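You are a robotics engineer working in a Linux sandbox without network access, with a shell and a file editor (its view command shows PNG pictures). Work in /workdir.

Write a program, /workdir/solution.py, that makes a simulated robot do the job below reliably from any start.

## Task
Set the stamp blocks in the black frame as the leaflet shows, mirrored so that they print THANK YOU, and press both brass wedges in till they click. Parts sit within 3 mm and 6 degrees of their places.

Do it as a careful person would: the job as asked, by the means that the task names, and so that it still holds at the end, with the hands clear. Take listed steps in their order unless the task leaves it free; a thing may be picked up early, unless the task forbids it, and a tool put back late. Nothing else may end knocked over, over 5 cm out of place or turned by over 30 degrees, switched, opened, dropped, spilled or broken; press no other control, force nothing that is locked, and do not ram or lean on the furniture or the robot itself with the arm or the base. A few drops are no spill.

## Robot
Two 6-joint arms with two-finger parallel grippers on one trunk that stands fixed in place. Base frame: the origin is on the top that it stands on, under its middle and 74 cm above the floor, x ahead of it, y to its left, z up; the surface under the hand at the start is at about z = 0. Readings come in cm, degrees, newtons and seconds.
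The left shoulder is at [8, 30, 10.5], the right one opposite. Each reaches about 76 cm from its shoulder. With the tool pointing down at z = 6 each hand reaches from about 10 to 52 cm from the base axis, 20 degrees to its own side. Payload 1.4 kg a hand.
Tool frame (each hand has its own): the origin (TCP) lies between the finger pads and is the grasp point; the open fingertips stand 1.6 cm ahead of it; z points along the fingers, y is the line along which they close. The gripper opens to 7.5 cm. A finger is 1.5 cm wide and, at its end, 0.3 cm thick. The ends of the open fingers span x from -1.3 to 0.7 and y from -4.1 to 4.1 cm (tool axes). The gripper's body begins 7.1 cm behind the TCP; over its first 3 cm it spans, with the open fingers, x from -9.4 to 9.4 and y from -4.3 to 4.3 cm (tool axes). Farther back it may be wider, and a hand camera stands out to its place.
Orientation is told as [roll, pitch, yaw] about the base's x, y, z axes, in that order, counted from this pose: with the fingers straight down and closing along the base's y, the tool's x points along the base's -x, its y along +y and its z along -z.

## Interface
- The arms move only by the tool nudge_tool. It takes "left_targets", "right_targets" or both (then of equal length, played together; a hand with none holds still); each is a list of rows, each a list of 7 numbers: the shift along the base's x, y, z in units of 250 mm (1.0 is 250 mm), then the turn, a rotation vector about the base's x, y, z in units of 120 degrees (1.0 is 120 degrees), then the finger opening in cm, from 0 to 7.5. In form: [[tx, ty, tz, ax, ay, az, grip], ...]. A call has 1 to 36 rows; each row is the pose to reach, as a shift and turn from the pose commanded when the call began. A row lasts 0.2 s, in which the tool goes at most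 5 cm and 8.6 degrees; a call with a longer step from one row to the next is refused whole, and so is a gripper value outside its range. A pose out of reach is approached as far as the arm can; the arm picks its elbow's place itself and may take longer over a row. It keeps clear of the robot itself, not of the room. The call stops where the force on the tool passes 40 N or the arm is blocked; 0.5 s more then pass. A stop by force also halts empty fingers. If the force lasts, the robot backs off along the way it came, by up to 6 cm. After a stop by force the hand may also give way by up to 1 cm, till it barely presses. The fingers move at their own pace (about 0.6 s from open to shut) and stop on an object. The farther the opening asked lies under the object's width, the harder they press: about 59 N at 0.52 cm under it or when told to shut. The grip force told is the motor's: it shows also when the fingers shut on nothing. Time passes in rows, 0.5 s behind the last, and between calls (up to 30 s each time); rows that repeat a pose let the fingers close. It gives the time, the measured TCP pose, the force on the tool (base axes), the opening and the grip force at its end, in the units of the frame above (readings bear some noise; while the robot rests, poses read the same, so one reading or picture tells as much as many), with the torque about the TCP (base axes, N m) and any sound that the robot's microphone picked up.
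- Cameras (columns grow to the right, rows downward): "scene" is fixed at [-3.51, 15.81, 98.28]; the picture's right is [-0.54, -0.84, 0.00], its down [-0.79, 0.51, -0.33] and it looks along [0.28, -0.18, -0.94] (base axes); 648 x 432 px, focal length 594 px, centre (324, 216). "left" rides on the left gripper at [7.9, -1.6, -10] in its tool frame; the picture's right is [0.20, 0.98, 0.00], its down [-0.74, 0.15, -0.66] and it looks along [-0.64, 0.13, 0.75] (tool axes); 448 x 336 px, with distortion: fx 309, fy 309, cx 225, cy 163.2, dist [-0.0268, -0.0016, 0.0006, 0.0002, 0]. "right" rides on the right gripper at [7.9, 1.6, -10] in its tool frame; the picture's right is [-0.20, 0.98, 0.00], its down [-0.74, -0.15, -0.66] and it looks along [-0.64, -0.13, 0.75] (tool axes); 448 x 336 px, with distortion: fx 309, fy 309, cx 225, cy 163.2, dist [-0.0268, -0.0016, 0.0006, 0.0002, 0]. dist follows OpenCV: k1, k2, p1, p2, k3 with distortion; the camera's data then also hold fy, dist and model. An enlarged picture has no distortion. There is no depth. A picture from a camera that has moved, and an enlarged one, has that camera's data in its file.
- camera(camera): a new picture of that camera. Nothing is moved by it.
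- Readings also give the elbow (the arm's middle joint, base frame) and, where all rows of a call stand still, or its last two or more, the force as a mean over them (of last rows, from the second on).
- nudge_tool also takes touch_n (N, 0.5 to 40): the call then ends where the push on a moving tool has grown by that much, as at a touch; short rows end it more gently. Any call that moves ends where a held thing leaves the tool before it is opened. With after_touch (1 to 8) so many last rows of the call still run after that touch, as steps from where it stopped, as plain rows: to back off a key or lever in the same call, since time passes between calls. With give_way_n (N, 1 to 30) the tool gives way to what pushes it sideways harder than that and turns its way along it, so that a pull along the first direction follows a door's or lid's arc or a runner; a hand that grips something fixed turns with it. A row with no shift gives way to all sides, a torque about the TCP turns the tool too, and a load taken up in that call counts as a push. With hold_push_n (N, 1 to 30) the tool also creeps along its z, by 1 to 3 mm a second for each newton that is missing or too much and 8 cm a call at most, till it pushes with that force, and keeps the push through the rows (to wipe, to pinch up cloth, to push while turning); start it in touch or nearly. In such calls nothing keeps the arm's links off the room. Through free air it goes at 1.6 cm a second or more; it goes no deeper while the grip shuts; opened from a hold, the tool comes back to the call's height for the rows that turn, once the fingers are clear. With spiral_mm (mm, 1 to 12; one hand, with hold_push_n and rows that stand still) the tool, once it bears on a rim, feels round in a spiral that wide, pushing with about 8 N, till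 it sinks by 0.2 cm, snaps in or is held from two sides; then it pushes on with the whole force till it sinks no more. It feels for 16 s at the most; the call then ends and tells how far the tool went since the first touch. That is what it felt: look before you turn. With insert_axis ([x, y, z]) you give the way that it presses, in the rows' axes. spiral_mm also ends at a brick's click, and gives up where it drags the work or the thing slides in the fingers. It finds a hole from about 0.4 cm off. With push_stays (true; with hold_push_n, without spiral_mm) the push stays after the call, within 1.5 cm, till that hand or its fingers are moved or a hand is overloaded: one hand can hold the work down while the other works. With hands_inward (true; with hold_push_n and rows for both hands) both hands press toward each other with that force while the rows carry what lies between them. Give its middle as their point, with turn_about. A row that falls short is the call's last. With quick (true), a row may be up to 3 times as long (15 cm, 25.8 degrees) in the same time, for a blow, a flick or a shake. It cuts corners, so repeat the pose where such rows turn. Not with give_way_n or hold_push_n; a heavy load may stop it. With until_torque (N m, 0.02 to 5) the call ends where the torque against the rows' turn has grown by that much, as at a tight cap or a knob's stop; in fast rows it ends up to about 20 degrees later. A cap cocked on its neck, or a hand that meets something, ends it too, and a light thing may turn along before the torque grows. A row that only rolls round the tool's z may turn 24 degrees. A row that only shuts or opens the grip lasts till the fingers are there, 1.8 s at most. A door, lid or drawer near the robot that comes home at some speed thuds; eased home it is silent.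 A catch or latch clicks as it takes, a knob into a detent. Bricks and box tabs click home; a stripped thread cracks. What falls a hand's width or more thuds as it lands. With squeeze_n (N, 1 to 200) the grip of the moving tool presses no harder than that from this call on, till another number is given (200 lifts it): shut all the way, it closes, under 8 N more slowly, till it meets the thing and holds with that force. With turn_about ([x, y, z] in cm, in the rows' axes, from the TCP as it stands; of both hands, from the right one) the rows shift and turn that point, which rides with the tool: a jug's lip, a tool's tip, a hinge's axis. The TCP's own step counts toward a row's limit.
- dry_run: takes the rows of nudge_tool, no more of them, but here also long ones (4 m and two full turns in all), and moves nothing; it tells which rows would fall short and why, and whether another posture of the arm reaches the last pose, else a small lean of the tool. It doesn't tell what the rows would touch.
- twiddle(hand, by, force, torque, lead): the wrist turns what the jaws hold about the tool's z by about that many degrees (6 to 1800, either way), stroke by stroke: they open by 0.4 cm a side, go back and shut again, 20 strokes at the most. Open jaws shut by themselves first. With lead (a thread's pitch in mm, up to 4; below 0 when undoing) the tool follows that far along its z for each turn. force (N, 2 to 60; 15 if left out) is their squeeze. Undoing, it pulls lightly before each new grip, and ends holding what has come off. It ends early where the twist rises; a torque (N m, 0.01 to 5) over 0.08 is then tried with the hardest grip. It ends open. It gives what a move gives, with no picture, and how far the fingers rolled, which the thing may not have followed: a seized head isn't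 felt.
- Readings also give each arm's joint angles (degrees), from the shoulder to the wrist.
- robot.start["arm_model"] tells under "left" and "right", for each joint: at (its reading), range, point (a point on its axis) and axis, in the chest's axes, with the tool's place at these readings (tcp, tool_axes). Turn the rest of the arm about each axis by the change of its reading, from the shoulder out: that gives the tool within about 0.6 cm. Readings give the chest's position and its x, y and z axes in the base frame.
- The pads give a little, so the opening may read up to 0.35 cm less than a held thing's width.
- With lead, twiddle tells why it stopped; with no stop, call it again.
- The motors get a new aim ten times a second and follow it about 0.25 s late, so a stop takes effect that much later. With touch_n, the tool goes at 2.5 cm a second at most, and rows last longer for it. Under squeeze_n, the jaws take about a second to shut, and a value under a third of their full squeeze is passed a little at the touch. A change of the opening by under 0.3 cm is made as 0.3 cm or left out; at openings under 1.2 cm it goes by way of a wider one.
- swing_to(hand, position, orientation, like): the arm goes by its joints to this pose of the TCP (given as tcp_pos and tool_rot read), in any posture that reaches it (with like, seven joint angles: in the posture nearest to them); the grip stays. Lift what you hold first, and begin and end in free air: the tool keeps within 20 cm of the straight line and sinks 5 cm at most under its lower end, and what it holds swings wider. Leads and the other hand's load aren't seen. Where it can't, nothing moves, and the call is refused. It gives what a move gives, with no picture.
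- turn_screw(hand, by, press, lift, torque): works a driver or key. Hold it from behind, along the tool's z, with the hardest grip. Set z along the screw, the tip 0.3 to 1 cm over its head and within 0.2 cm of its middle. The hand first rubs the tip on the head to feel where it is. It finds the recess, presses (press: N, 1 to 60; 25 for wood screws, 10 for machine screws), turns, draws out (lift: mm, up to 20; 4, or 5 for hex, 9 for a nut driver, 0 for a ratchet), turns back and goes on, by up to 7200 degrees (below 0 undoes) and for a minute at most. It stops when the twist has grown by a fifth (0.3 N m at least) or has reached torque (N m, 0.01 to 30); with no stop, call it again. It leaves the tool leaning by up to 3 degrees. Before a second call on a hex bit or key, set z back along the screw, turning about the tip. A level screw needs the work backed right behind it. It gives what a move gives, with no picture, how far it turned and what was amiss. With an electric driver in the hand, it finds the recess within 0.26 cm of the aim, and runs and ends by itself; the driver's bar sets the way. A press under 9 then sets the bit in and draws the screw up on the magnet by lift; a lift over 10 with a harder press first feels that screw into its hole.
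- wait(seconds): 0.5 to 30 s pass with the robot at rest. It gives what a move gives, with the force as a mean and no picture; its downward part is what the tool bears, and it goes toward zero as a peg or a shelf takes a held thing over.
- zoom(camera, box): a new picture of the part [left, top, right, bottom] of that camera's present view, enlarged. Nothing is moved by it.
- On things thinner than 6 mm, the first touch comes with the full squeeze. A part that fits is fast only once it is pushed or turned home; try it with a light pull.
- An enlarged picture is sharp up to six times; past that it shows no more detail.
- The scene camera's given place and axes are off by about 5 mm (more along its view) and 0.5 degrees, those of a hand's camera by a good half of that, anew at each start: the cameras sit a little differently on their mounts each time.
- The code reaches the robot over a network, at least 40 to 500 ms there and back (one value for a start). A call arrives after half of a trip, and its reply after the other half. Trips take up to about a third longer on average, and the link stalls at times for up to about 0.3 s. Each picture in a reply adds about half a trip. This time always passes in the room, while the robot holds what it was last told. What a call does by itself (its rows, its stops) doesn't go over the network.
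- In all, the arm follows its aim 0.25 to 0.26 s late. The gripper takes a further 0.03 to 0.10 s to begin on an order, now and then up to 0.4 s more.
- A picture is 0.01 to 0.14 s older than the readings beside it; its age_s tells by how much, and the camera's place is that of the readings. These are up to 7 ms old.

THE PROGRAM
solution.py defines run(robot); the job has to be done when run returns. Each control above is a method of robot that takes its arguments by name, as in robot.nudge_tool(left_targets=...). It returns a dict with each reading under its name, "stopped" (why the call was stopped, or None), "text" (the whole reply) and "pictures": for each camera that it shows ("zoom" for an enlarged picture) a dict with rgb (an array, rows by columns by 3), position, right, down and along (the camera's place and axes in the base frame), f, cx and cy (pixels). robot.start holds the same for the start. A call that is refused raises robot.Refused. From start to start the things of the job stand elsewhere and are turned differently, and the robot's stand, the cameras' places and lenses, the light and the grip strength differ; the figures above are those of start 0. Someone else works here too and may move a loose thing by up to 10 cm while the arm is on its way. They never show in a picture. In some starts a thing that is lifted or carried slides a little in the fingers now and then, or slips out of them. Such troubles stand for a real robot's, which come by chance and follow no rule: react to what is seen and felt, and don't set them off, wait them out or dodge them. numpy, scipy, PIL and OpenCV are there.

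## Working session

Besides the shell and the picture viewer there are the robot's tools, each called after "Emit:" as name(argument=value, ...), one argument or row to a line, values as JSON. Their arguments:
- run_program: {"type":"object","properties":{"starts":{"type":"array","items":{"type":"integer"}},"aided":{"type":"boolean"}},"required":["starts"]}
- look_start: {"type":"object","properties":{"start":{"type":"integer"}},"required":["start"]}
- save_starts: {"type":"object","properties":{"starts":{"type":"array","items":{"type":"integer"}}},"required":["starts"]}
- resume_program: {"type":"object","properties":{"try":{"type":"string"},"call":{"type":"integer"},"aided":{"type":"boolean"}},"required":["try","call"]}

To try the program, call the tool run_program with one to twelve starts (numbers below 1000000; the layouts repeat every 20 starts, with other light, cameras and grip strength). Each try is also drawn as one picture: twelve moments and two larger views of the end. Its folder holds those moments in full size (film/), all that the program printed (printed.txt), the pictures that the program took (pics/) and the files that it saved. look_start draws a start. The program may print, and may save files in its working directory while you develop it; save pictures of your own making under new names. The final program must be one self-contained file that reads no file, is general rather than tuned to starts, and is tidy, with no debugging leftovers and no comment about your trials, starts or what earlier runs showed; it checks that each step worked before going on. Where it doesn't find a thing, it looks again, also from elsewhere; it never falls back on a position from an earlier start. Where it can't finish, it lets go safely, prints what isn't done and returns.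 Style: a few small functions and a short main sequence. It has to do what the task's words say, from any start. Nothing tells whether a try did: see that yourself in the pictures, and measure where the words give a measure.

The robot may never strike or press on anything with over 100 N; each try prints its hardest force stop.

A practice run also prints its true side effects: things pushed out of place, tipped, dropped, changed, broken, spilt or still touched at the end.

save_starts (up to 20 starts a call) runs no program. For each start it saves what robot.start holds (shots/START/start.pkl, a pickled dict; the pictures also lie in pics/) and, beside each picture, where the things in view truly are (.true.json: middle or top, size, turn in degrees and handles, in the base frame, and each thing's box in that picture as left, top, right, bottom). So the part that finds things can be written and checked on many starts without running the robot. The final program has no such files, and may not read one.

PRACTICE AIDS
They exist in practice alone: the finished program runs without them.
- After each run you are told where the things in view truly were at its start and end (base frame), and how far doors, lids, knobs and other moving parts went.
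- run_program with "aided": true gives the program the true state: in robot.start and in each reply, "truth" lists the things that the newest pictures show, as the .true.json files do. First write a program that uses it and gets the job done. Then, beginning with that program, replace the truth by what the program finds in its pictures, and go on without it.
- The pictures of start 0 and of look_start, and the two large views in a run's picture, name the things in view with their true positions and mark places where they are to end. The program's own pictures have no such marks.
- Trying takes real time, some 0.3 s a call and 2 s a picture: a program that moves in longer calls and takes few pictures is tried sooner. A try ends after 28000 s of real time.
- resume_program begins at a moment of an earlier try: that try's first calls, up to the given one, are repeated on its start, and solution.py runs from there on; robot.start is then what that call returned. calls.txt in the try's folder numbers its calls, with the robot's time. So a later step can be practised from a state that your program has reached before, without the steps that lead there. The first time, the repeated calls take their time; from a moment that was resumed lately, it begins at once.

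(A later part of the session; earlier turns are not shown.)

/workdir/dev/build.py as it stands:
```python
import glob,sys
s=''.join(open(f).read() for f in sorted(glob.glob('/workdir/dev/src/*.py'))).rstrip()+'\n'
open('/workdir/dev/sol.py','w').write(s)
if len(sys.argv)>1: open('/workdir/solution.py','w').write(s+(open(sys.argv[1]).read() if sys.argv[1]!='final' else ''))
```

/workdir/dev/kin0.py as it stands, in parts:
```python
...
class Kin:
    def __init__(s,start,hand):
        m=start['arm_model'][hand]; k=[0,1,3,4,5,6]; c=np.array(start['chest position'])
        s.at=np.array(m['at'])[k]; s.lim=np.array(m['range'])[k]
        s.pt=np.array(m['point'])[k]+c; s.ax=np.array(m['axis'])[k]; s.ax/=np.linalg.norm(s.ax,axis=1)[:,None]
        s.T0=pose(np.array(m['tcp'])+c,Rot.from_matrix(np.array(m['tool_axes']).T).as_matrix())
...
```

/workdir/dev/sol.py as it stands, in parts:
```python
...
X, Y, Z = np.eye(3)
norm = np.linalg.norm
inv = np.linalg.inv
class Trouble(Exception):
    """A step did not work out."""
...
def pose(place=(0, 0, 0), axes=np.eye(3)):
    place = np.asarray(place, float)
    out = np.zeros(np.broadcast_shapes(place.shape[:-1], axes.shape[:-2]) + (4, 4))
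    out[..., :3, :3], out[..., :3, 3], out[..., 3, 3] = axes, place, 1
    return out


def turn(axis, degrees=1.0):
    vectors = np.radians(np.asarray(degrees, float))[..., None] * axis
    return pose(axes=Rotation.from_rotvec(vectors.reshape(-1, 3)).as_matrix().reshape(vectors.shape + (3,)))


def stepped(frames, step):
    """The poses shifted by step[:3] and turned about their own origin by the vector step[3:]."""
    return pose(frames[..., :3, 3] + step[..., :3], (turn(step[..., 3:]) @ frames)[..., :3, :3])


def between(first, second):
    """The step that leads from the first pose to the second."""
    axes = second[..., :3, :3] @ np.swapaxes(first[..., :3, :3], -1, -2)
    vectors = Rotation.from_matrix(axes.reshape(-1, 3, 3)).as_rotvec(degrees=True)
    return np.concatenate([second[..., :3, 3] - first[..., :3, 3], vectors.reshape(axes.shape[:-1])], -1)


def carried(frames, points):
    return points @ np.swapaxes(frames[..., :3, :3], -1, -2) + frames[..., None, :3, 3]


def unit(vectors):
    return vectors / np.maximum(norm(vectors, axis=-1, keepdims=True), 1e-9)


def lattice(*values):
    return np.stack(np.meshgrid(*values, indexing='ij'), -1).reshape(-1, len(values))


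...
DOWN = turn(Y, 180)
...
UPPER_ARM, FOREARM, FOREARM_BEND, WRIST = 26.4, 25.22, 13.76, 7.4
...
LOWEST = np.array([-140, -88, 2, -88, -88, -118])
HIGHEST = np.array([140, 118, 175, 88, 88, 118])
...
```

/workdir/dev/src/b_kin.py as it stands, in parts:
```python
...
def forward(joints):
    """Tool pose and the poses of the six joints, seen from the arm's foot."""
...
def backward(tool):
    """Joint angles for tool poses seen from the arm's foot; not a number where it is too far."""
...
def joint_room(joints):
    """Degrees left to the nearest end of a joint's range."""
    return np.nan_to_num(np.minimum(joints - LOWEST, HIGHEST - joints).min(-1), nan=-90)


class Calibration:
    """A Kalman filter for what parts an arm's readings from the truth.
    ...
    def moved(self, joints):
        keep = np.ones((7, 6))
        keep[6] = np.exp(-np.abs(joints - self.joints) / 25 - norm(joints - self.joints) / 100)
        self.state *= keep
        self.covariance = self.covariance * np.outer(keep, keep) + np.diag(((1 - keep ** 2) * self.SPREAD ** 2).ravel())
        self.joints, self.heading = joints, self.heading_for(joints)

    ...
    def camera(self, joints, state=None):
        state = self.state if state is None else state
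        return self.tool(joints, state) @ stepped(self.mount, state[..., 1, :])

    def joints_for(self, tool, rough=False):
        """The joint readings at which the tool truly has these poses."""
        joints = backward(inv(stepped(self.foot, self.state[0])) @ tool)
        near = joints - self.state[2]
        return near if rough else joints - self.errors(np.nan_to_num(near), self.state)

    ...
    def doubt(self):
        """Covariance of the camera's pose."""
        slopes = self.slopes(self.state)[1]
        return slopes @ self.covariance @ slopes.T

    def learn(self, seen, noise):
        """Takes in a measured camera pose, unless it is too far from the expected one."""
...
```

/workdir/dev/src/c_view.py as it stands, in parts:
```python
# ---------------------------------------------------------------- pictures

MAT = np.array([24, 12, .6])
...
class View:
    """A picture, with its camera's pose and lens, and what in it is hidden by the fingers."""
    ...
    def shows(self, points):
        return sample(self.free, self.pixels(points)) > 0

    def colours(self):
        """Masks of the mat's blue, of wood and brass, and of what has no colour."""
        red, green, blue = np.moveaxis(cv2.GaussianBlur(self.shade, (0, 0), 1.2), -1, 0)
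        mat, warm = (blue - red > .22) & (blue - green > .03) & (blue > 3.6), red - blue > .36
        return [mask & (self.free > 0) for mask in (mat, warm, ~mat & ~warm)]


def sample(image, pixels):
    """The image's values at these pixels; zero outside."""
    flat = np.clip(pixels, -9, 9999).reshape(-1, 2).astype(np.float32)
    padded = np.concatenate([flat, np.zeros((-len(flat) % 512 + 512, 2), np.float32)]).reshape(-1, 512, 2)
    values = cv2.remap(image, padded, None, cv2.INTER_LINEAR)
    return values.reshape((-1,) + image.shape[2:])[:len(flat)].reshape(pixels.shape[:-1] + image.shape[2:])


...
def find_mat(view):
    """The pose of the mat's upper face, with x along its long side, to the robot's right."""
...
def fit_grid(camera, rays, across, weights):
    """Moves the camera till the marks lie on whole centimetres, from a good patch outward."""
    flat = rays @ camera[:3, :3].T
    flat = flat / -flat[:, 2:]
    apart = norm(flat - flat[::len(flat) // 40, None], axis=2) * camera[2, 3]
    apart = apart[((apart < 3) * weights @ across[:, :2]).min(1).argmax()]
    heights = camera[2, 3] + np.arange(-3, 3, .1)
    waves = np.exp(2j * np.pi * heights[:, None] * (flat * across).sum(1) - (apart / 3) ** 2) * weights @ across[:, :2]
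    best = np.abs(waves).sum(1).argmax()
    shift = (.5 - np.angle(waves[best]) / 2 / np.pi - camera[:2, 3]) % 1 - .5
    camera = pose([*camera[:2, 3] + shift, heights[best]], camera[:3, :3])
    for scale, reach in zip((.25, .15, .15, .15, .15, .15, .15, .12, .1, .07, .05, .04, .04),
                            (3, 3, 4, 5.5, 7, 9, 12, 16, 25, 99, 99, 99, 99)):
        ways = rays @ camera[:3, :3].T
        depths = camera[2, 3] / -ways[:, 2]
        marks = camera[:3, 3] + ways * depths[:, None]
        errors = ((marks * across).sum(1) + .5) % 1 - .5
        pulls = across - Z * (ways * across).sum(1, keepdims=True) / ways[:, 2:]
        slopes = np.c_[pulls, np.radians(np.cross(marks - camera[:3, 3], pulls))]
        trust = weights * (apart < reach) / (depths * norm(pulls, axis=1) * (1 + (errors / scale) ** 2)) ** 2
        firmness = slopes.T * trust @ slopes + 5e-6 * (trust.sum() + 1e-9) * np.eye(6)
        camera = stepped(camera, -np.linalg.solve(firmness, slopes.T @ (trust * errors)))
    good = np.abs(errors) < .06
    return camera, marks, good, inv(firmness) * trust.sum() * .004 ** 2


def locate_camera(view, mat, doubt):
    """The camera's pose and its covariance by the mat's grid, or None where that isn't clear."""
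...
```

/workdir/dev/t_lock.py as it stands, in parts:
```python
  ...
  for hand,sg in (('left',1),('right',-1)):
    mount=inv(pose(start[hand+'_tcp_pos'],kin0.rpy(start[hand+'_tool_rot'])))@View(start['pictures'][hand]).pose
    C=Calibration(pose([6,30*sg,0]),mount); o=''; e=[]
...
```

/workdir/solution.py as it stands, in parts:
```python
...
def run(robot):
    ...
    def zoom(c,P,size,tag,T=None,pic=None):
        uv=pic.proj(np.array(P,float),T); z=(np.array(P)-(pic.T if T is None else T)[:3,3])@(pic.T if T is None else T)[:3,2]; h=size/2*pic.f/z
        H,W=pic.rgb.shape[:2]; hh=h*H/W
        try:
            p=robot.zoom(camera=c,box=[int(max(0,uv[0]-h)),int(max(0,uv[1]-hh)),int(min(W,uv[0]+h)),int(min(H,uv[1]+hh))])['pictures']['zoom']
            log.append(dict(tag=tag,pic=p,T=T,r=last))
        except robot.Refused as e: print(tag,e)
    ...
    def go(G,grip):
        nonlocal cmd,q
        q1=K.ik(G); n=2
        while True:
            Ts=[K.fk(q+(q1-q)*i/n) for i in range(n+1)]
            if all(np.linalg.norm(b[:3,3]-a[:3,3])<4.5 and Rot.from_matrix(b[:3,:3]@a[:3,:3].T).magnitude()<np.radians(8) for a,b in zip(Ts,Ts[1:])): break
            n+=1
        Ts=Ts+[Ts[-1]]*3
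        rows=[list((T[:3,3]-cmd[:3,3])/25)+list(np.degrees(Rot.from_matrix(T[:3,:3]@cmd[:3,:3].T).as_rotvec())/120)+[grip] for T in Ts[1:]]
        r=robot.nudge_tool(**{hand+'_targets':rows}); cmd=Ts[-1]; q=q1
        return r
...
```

```bash
cd /workdir; sed -i 's/trust.sum() \* .004 \*\* 2/trust.sum() * .0025 ** 2/' dev/src/c_view.py
cat > dev/src/e_room.py <<'E'
# ---------------------------------------------------------------- what is in the way

FRAME = np.array([6.27, 4.77, 2.0])
LEAFLET_LEAN = 34
TIP = 1.6


def finger_balls():
    balls = []
    for z in (1.42, .95, .4, -.3, -1.2, -2.4, -4.2):
        radius = np.interp(z, (-5.5, -1, 0, TIP), (1.5, .55, .37, .16))
        back = np.interp(z, (-5.5, -2.9, 0, TIP), (-9, -4.6, -2, -.55))
        balls += [(x, radius + .04 * (TIP - z), z, radius) for x in np.linspace(back + 1.3 * radius, .7 - radius, 3)]
    return np.array(balls)


FINGER = finger_balls()
PALM = np.array([(x, y, -7.7, 1.6) for x in (-8.2, -4.4, -.7) for y in (-3.2, 0, 3.2)]
                + [(-4.4, 0, -11.5, 3.4), (-4.4, 0, -17, 4.8), (4, 0, -11.7, 2), (8.7, 1.2, -11, 2), (8.7, -1.2, -11, 2)])


def hand_balls(opening):
    """Balls (x, y, z, radius) that fill the hand, in the tool's axes; fingers first."""
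    finger = FINGER + [0, opening / 2, 0, 0]
    return np.concatenate([finger, finger * [1, -1, 1, 1], PALM])


def box_gap(points, frame, half):
    beyond = np.abs((points - frame[:3, 3]) @ frame[:3, :3]) - half
    return norm(beyond.clip(0), axis=-1) + beyond.max(-1).clip(None, 0)


def clearance(tools, balls, boxes, most=2.0):
    """The least gap between the balls at each tool pose and the table or any box, up to most."""
    centres = carried(tools, balls[:, :3])
    gaps = np.minimum((centres[..., 2] - balls[:, 3]).min(-1), most)
    for group in (balls[:, 2] > -2, balls[:, 2] <= -2):
        some, radii = centres[..., group, :], balls[group, 3]
        reach = (norm(balls[group, :3] - balls[group, :3].mean(0), axis=1) + radii).max()
        middle = some.mean(-2)
        for frame, half in boxes:
            near = box_gap(middle, frame, half) < reach + gaps
            gaps[near] = np.minimum(gaps[near], (box_gap(some[near], frame, half) - radii).min(-1))
    return gaps


class Room:
    """What is known of the table: the mat, the frame, the leaflet and the parts."""

    def __init__(self, mat):
        self.mat, self.frame, self.leaflet = mat, None, None
        self.parts, self.views = [], []

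    def boxes(self, arm, but=None):
        """Everything that this arm has to keep off, as poses and half sizes."""
        boxes = [(self.mat @ pose(-MAT[2] * Z), MAT), (pose([0, 0, 40]), (4.5, 4.5, 40)), (pose(), (6, 6, 3)),
                 (pose([18, -38 * arm.side, 25]), (20, 11, 25)), (pose([30, 60 * arm.side, 0]), (60, 5, 90))]
        for side in (1, -1):
            boxes += [(pose([6.5, 30 * side, 7.5]), (5, 5, 7.5)), (pose([6.5, 30 * side, 0]), (4, 10.5, 1))]
        foot, width = (self.mat @ pose([0, MAT[1], -MAT[2]]), 60) if self.leaflet is None else (self.leaflet, 23)
        boxes.append((foot @ turn(X, -LEAFLET_LEAN) @ pose([0, 5, 14]), (width, 5, 19)))
        if self.frame is not None:
            boxes.append((self.frame @ pose([0, 0, FRAME[2] / 2]), FRAME * [1, 1, .5]))
        return boxes + [(part.pose, part.shape.half) for part in self.parts if part is not but]

    def height(self, points):
        """Of the table or the mat under these points."""
        return MAT[2] * (np.abs(carried(inv(self.mat), points)[..., :2]) < MAT[:2]).all(-1)


E
cat > dev/src/f_arm.py <<'E'
# ---------------------------------------------------------------- moving and looking

OPEN = 7.5
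CHANCE = np.random.default_rng(0)


class Arm:
    """One arm. Poses given to it and told by it are true ones, not those of its readings."""

    def __init__(self, robot, name, room):
        self.robot, self.name, self.room = robot, name, room
        self.side = 1 if name == 'left' else -1
        self.foot = pose([*robot.start['arm_model'][name]['point'][0][:2], 0])
        self.lens = View(robot.start['pictures'][name])
        self.mount = inv(self.read(robot.start)) @ self.lens.pose
        self.calibration = Calibration(self.foot, self.mount)
        self.grip, self.load, self.doubts = OPEN, None, 0
        self.note(robot.start)

    def read(self, reply):
        axes = Rotation.from_euler('xyz', reply[self.name + '_tool_rot'], degrees=True).as_matrix()
        return pose(reply[self.name + '_tcp_pos'], axes) @ DOWN

    def note(self, reply):
        self.reply, self.opening = reply, reply[self.name + '_opening']
        self.note_pose(self.read(reply))

    def note_pose(self, reading):
        self.reading, self.joints = reading, backward(inv(self.foot) @ reading)
        self.calibration.moved(self.joints)

    @property
    def tool(self):
        return self.calibration.tool(self.joints)

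    def send(self, readings, **options):
        """Runs through these poses, given as the readings would tell them."""
        steps = between(self.reading, np.array(readings)) / np.repeat([25, 120], 3)
        rows = np.c_[steps, np.full(len(steps), self.grip)].tolist()
        self.note(self.robot.nudge_tool(**{self.name + '_targets': rows}, **options))

    def set_grip(self, opening, **options):
        self.grip = opening
        self.send([self.reading], **options)

    def glide(self, joints, pace=1.0, **options):
        """Goes straight by the joints; pace is the share of the top speed."""
        for _ in range(6):
            path = self.foot @ forward(np.linspace(self.joints, joints, 101))[0]
            steps = between(path[:-1], path[1:])
            way = np.r_[0, np.maximum(norm(steps[:, :3], axis=1) / 4.4, norm(steps[:, 3:], axis=1) / 7.6).cumsum()] / pace
            shares = np.interp(np.linspace(0, way[-1], int(way[-1]) + 2)[1:], way, np.linspace(0, 1, 101))
            shares = np.r_[shares, 1][:22, None]
            self.send(self.foot @ forward(self.joints + shares * (joints - self.joints))[0], **options)
            if self.reply['stopped'] or shares[-1] == 1:
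                return

    def reach(self, tool, within=.3, pace=.25):
        """Goes to a pose close by and corrects till it is within so many centimetres."""
        for _ in range(5):
            joints = self.calibration.joints_for(tool)
            if joint_room(joints) < -2:
                raise Trouble('a pose is out of reach')
            self.glide(joints, pace)
            if self.reply['stopped']:
                raise Trouble('the hand was stopped')
            error = between(self.tool, tool)
            if max(norm(error[:3]), norm(error[3:]) / 8) < within:
                return

    def gaps(self, joints, opening, but=None):
        """How far hand, load and forearm keep off everything at these joint readings."""
        tools, links = forward(joints + self.calibration.state[2])
        foot, boxes = stepped(self.foot, self.calibration.state[0]), self.room.boxes(self, but or self.load)
        balls = hand_balls(opening)
        if self.load is not None:
            balls = np.r_[balls, [[*(inv(self.tool) @ self.load.pose)[:3, 3], 1.7]]]
        forearm = np.array([(0, 0, 0, 4.5), (0, 0, -7, 4), (0, 0, -14, 4)])
        return np.minimum(clearance(foot @ tools, balls, boxes),
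                          clearance(foot @ links[..., 3, :, :] @ turn(Y, 180 - FOREARM_BEND - joints[..., 3]), forearm, boxes))

    def travel(self, joints):
        """Goes to these joint readings through free air, by a point in between if need be."""
        opening = max(self.opening, self.grip)
        need = min(1.5, .8 * self.gaps(np.array([self.joints, joints]), opening).min())
        ways, shares = np.array([(self.joints + joints) / 2]), np.linspace(0, 1, 14)[:, None, None]
        for spread in (4, 9, 18, 35, None):
            paths = np.concatenate([self.joints + shares * (ways - self.joints), ways + shares * (joints - ways)])
            gaps = np.where(joint_room(ways) > 0, self.gaps(paths, opening).min(0), -9)
            if gaps.max() >= need or spread is None:
                break
            tried = self.joints + CHANCE.random((120, 1)) * (joints - self.joints) + CHANCE.normal(0, spread, (120, 6))
            ways = np.r_[[ways[gaps.argmax()]], np.clip(tried, LOWEST + 1, HIGHEST - 1)]
        if gaps.max() < min(need, .4):
            raise Trouble('there is no free way')
        for goal in [ways[gaps.argmax()], joints] if len(ways) > 1 else [joints]:
            self.glide(goal)
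            if self.reply['stopped']:
                raise Trouble('the hand was stopped')

    def park(self):
        joints = self.calibration.joints_for(pose([25, 39 * self.side, 10.5]) @ DOWN)
        if np.abs(joints - self.joints).max() > 8:
            self.travel(joints)

    def masked(self, view):
        """Marks the fingers in a picture from this hand."""
        balls = hand_balls(self.opening)
        for group in np.split(balls[:2 * len(FINGER)], 2):
            rims = (group[:, None, :3] + (group[:, None, 3:] + .06) * unit(lattice(*[(-1, 0, 1)] * 3))).reshape(-1, 3)
            corners = view.pixels(carried(self.tool, rims)).clip(-9999, 9999).astype(np.int32)
            cv2.fillConvexPoly(view.free, cv2.convexHull(corners), 0)
        return view

    def picture(self, points=None):
        """A picture without distortion: of the whole view, or enlarged round these points."""
        size = self.lens.size
        box = np.r_[0, 0, size]
        if points is not None:
            self.lens.pose = self.calibration.camera(self.joints)
            pixels = self.lens.pixels(points)
            extent = size * np.clip((np.ptp(pixels, axis=0) / size).max(), 1 / 6, 1)
            corner = np.clip((pixels.min(0) + pixels.max(0) - extent) / 2, 0, size - extent)
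            box = np.r_[corner, corner + extent]
        view = View(self.robot.zoom(camera=self.name, box=[int(side) for side in box])['pictures']['zoom'])
        self.note_pose(view.pose @ inv(self.mount))
        view.pose = self.calibration.camera(self.joints)
        return self.masked(view)

    def look(self):
        """A picture of the whole view, which also corrects the calibration; None if its pose is unsure."""
        view = self.picture()
        seen = locate_camera(view, self.room.mat, self.calibration.doubt())
        if seen is not None:
            self.doubts = 0 if self.calibration.learn(*seen) else self.doubts + 1
            if self.doubts > 1:
                self.calibration = Calibration(self.foot, self.mount)
                self.calibration.moved(self.joints)
                self.calibration.learn(*seen)
        view.pose = self.calibration.camera(self.joints)
        return view if np.trace(self.calibration.doubt()[:3, :3]) < .5 ** 2 else None

    def viewpoints(self):
        """Some joint readings at which the camera looks down from free air, and its poses there."""
        joints = CHANCE.uniform([-105, -35, 35, -10, -45, -112], [35, 75, 165, 84, 45, 112], (12000, 6))
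        joints *= [self.side, 1, 1, 1, 1, 1]
        cameras = self.calibration.camera(joints)
        tips = carried(cameras @ inv(self.mount), TIP * Z[None])[:, 0]
        good = (cameras[:, 2, 2] < -.6) & (cameras[:, 2, 3] < 29) & (tips[:, 2] > 7)
        good[good] = self.gaps(joints[good], OPEN) >= 2
        return joints[good], cameras[good]

    def sights(self, cameras, points):
        """How well cameras at these poses would show each point, from 0 to 1."""
        self.lens.pose, self.lens.free[:] = self.calibration.camera(self.joints), 0
        self.lens.free[25:-25, 25:-25] = 1
        local = carried(inv(cameras), points)
        distance = norm(local, axis=-1)
        steep = (cameras[:, None, 2, 3] - points[:, 2]) / distance
        return self.masked(self.lens).shows(carried(self.lens.pose, local)) * (distance < 36) * ((steep - .4) * 5).clip(0, 1)


E
cat > dev/x_survey.py <<'E'


def run(robot):
    import pickle, time
    room = Room(find_mat(View(robot.start['pictures']['scene'])))
    arms = [Arm(robot, name, room) for name in ('left', 'right')]
    truth = robot.start['truth']
    for a in arms: a.park()
    sc = robot.camera(camera='scene')
    for t in sc['truth']:
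        if not any(norm(np.subtract(t['centre'], u['centre'])) < .5 for u in truth): truth.append(t)
    mc = [t for t in truth if t['name'] == 'craft mat'][0]['centre']
    W = room.mat @ inv(pose([mc[0], mc[1], .6]) @ turn(Z, -90))
    cells = lattice(np.arange(6, 54, 2.), np.arange(-38, 39, 2.), [0.5])
    want = np.ones(len(cells))
    log = []; cnt = {}
    for arm in arms:
        own = np.where(cells[:, 1] * arm.side > -1, 1, .0 if arm.side > 0 else 1)
        for k in range(11):
            t0 = time.time()
            J, C = arm.viewpoints()
            S = arm.sights(C, cells)
            onmat = room.height(cells) > 0
            gain = S @ (want * own)
            matv = S @ onmat
            score = gain * np.clip(matv / (60 if k < 2 else 20), .1 if k < 3 else .6, 1) / (1 + np.abs(J - arm.joints).max(1) / 200)
            b = score.argmax(); t1 = time.time() - t0
            if gain[b] < 8: break
            arm.travel(J[b])
            v = arm.look()
            print(arm.name, len(J), 'gain %.0f mat %.0f cpu %.1f' % (gain[b], matv[b], t1), np.round(np.abs(arm.joints - J[b]).max(), 1), v is not None, np.round(np.sqrt(np.trace(arm.calibration.doubt()[:3, :3])), 2), arm.reply['time_s'])
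            if v is None: continue
            blue, warm, _ = v.colours()
            s = arm.sights(v.pose[None], cells)[0]
            got = sample((blue | warm).astype(np.float32), v.pixels(cells))
            want *= 1 - s * (.6 + .4 * got)
            e = dict(hand=arm.name, rgb=v.rgb, f=v.focal, c=v.centre, pose=v.pose, free=v.free, tool=arm.tool, zooms=[])
            for i, t in enumerate(truth):
                if 'block' not in t['name'] and 'wedge' not in t['name']: continue
                p = carried(W, np.array([t['centre']], float))
                if arm.sights(v.pose[None], p)[0, 0] > .3 and cnt.get(i, 0) < 3:
                    cnt[i] = cnt.get(i, 0) + 1
                    z = arm.picture(p + CHANCE.normal(0, .3, 3) + 2.6 * np.r_[v.pose[:3, :2].T, -v.pose[:3, :2].T])
                    e['zooms'].append(dict(i=i, rgb=z.rgb, f=z.focal, c=z.centre, pose=z.pose, free=z.free))
            log.append(e)
        arm.park()
    print('left over', np.round(want.sum()), 'unseen', [t['name'] for i, t in enumerate(truth) if i not in cnt and ('block' in t['name'] or 'wedge' in t['name'])], len(truth))
    pickle.dump(dict(truth=truth, W=W, mat=room.mat, log=log, want=want), open('log.pkl', 'wb'))
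E
python3 dev/build.py dev/x_survey.py
```

```text
(no output)
```

Emit:
run_program(
  starts=[0],
  aided=true,
)

```text
start 0: the program ran to its end; ended at 90 s after 77 calls; force stops 0; side effects: none; picture: runs/008_start0/film.png
truly, at the start (base frame, cm): letter block middle [36.7, -5.6, 1.9], turned -54.0 degrees; letter block middle [34.1, 2.4, 1.9], turned -87.0 degrees; letter block middle [43.3, -20.1, 1.3], turned 151.0 degrees; letter block middle [18.1, -0.9, 1.9], turned 25.0 degrees; letter block middle [21.8, 18.0, 1.9], turned -170.0 degrees; flower block middle [27.5, -24.1, 1.9], turned 175.0 degrees; letter block middle [33.0, 9.8, 1.9], turned 106.0 degrees; letter block middle [34.0, -23.9, 1.9], turned -107.0 degrees; letter block middle [18.5, 4.7, 1.9], turned 103.0 degrees; heart block middle [12.7, -16.4, 0.8], turned -3.0 degrees; brass wedge middle [18.1, 13.7, 1.3], turned 66.0 degrees; brass wedge middle [28.5, 22.5, 1.3], turned 24.0 degrees; leaflet middle [55.8, 7.2, 13.3], turned -97.0 degrees; craft mat middle [27.5, -1.0, 0.3], turned -90.0 degrees; stamp frame middle [26.0, -1.0, 1.7], turned -90.0 degrees
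truly, at the end (base frame, cm): letter block middle [36.7, -5.6, 1.9], turned -54.0 degrees; letter block middle [34.1, 2.4, 1.9], turned -87.0 degrees; letter block middle [43.3, -20.1, 1.3], turned 151.0 degrees; letter block middle [18.1, -0.9, 1.9], turned 25.0 degrees; letter block middle [21.8, 18.0, 1.9], turned -170.0 degrees; flower block middle [27.5, -24.1, 1.9], turned 175.0 degrees; letter block middle [33.0, 9.8, 1.9], turned 106.0 degrees; letter block middle [34.0, -23.9, 1.9], turned -107.0 degrees; letter block middle [18.5, 4.7, 1.9], turned 103.0 degrees; heart block middle [12.7, -16.4, 0.8], turned -3.0 degrees; brass wedge middle [18.1, 13.7, 1.3], turned 66.0 degrees; brass wedge middle [28.5, 22.5, 1.3], turned 24.0 degrees; stamp frame middle [26.0, -1.0, 1.7], turned -90.0 degrees; craft mat middle [27.5, -1.0, 0.3], turned -90.0 degrees; leaflet middle [55.8, 7.2, 13.3], turned -97.0 degrees
left 212 gain 155 mat 74 cpu 0.2 1.0 True 0.08 7.5
left 218 gain 80 mat 105 cpu 0.2 1.1 True 0.06 11.7
left 223 gain 71 mat 26 cpu 0.1 1.2 True 0.07 15.1
left 235 gain 47 mat 31 cpu 0.1 0.9 True 0.09 18.8
left 226 gain 44 mat 36 cpu 0.1 1.1 True 0.08 24.2
left 231 gain 50 mat 21 cpu 0.1 0.7 True 0.06 27.7
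left 215 gain 23 mat 17 cpu 0.1 0.9 True 0.07 31.9
left 194 gain 15 mat 60 cpu 0.1 0.4 True 0.06 34.8
left 218 gain 14 mat 39 cpu 0.1 0.6 True 0.05 38.6
left 216 gain 10 mat 104 cpu 0.1 1.2 True 0.05 41.8
left 224 gain 10 mat 0 cpu 0.1 1.5 True 0.1 46.0
right 203 gain 153 mat 61 cpu 0.1 0.8 True 0.11 52.9
right 229 gain 95 mat 78 cpu 0.1 1.3 True 0.07 58.6
right 189 gain 44 mat 37 cpu 0.1 0.6 True 0.07 62.6
right 213 gain 29 mat 25 cpu 0.1 2.4 True 0.1 66.8
right 223 gain 33 mat 35 cpu 0.1 0.9 True 0.06 70.4
right 235 gain 20 mat 64 cpu 0.1 1.0 True 0.06 74.2
right 224 gain 13 mat 17 cpu 0.1 0.6 True 0.09 78.2
right 219 gain 11 mat 29 cpu 0.1 1.0 True 0.06 81.5
right 232 gain 10 mat 19 cpu 0.1 0.9 True 0.07 85.6
left over 29.0 unseen [] 15
```

```bash
cd /workdir; python3 - <<'E'
p='dev/src/f_arm.py'; s=open(p).read()
s=s.replace('''        joints = CHANCE.uniform([-105, -35, 35, -10, -45, -112], [35, 75, 165, 84, 45, 112], (12000, 6))
        joints *= [self.side, 1, 1, 1, 1, 1]
''','''        joints = CHANCE.uniform([-105, -25, 45, 145, -40, -112], [35, 65, 160, 215, 40, 112], (16000, 6))
        joints[:, 0] *= self.side
        joints[:, 3] -= joints[:, 1] + joints[:, 2]
        joints = joints[joint_room(joints) > 4]
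''')
open(p,'w').write(s)
E
python3 dev/build.py dev/x_survey.py
```

```text
(no output)
```

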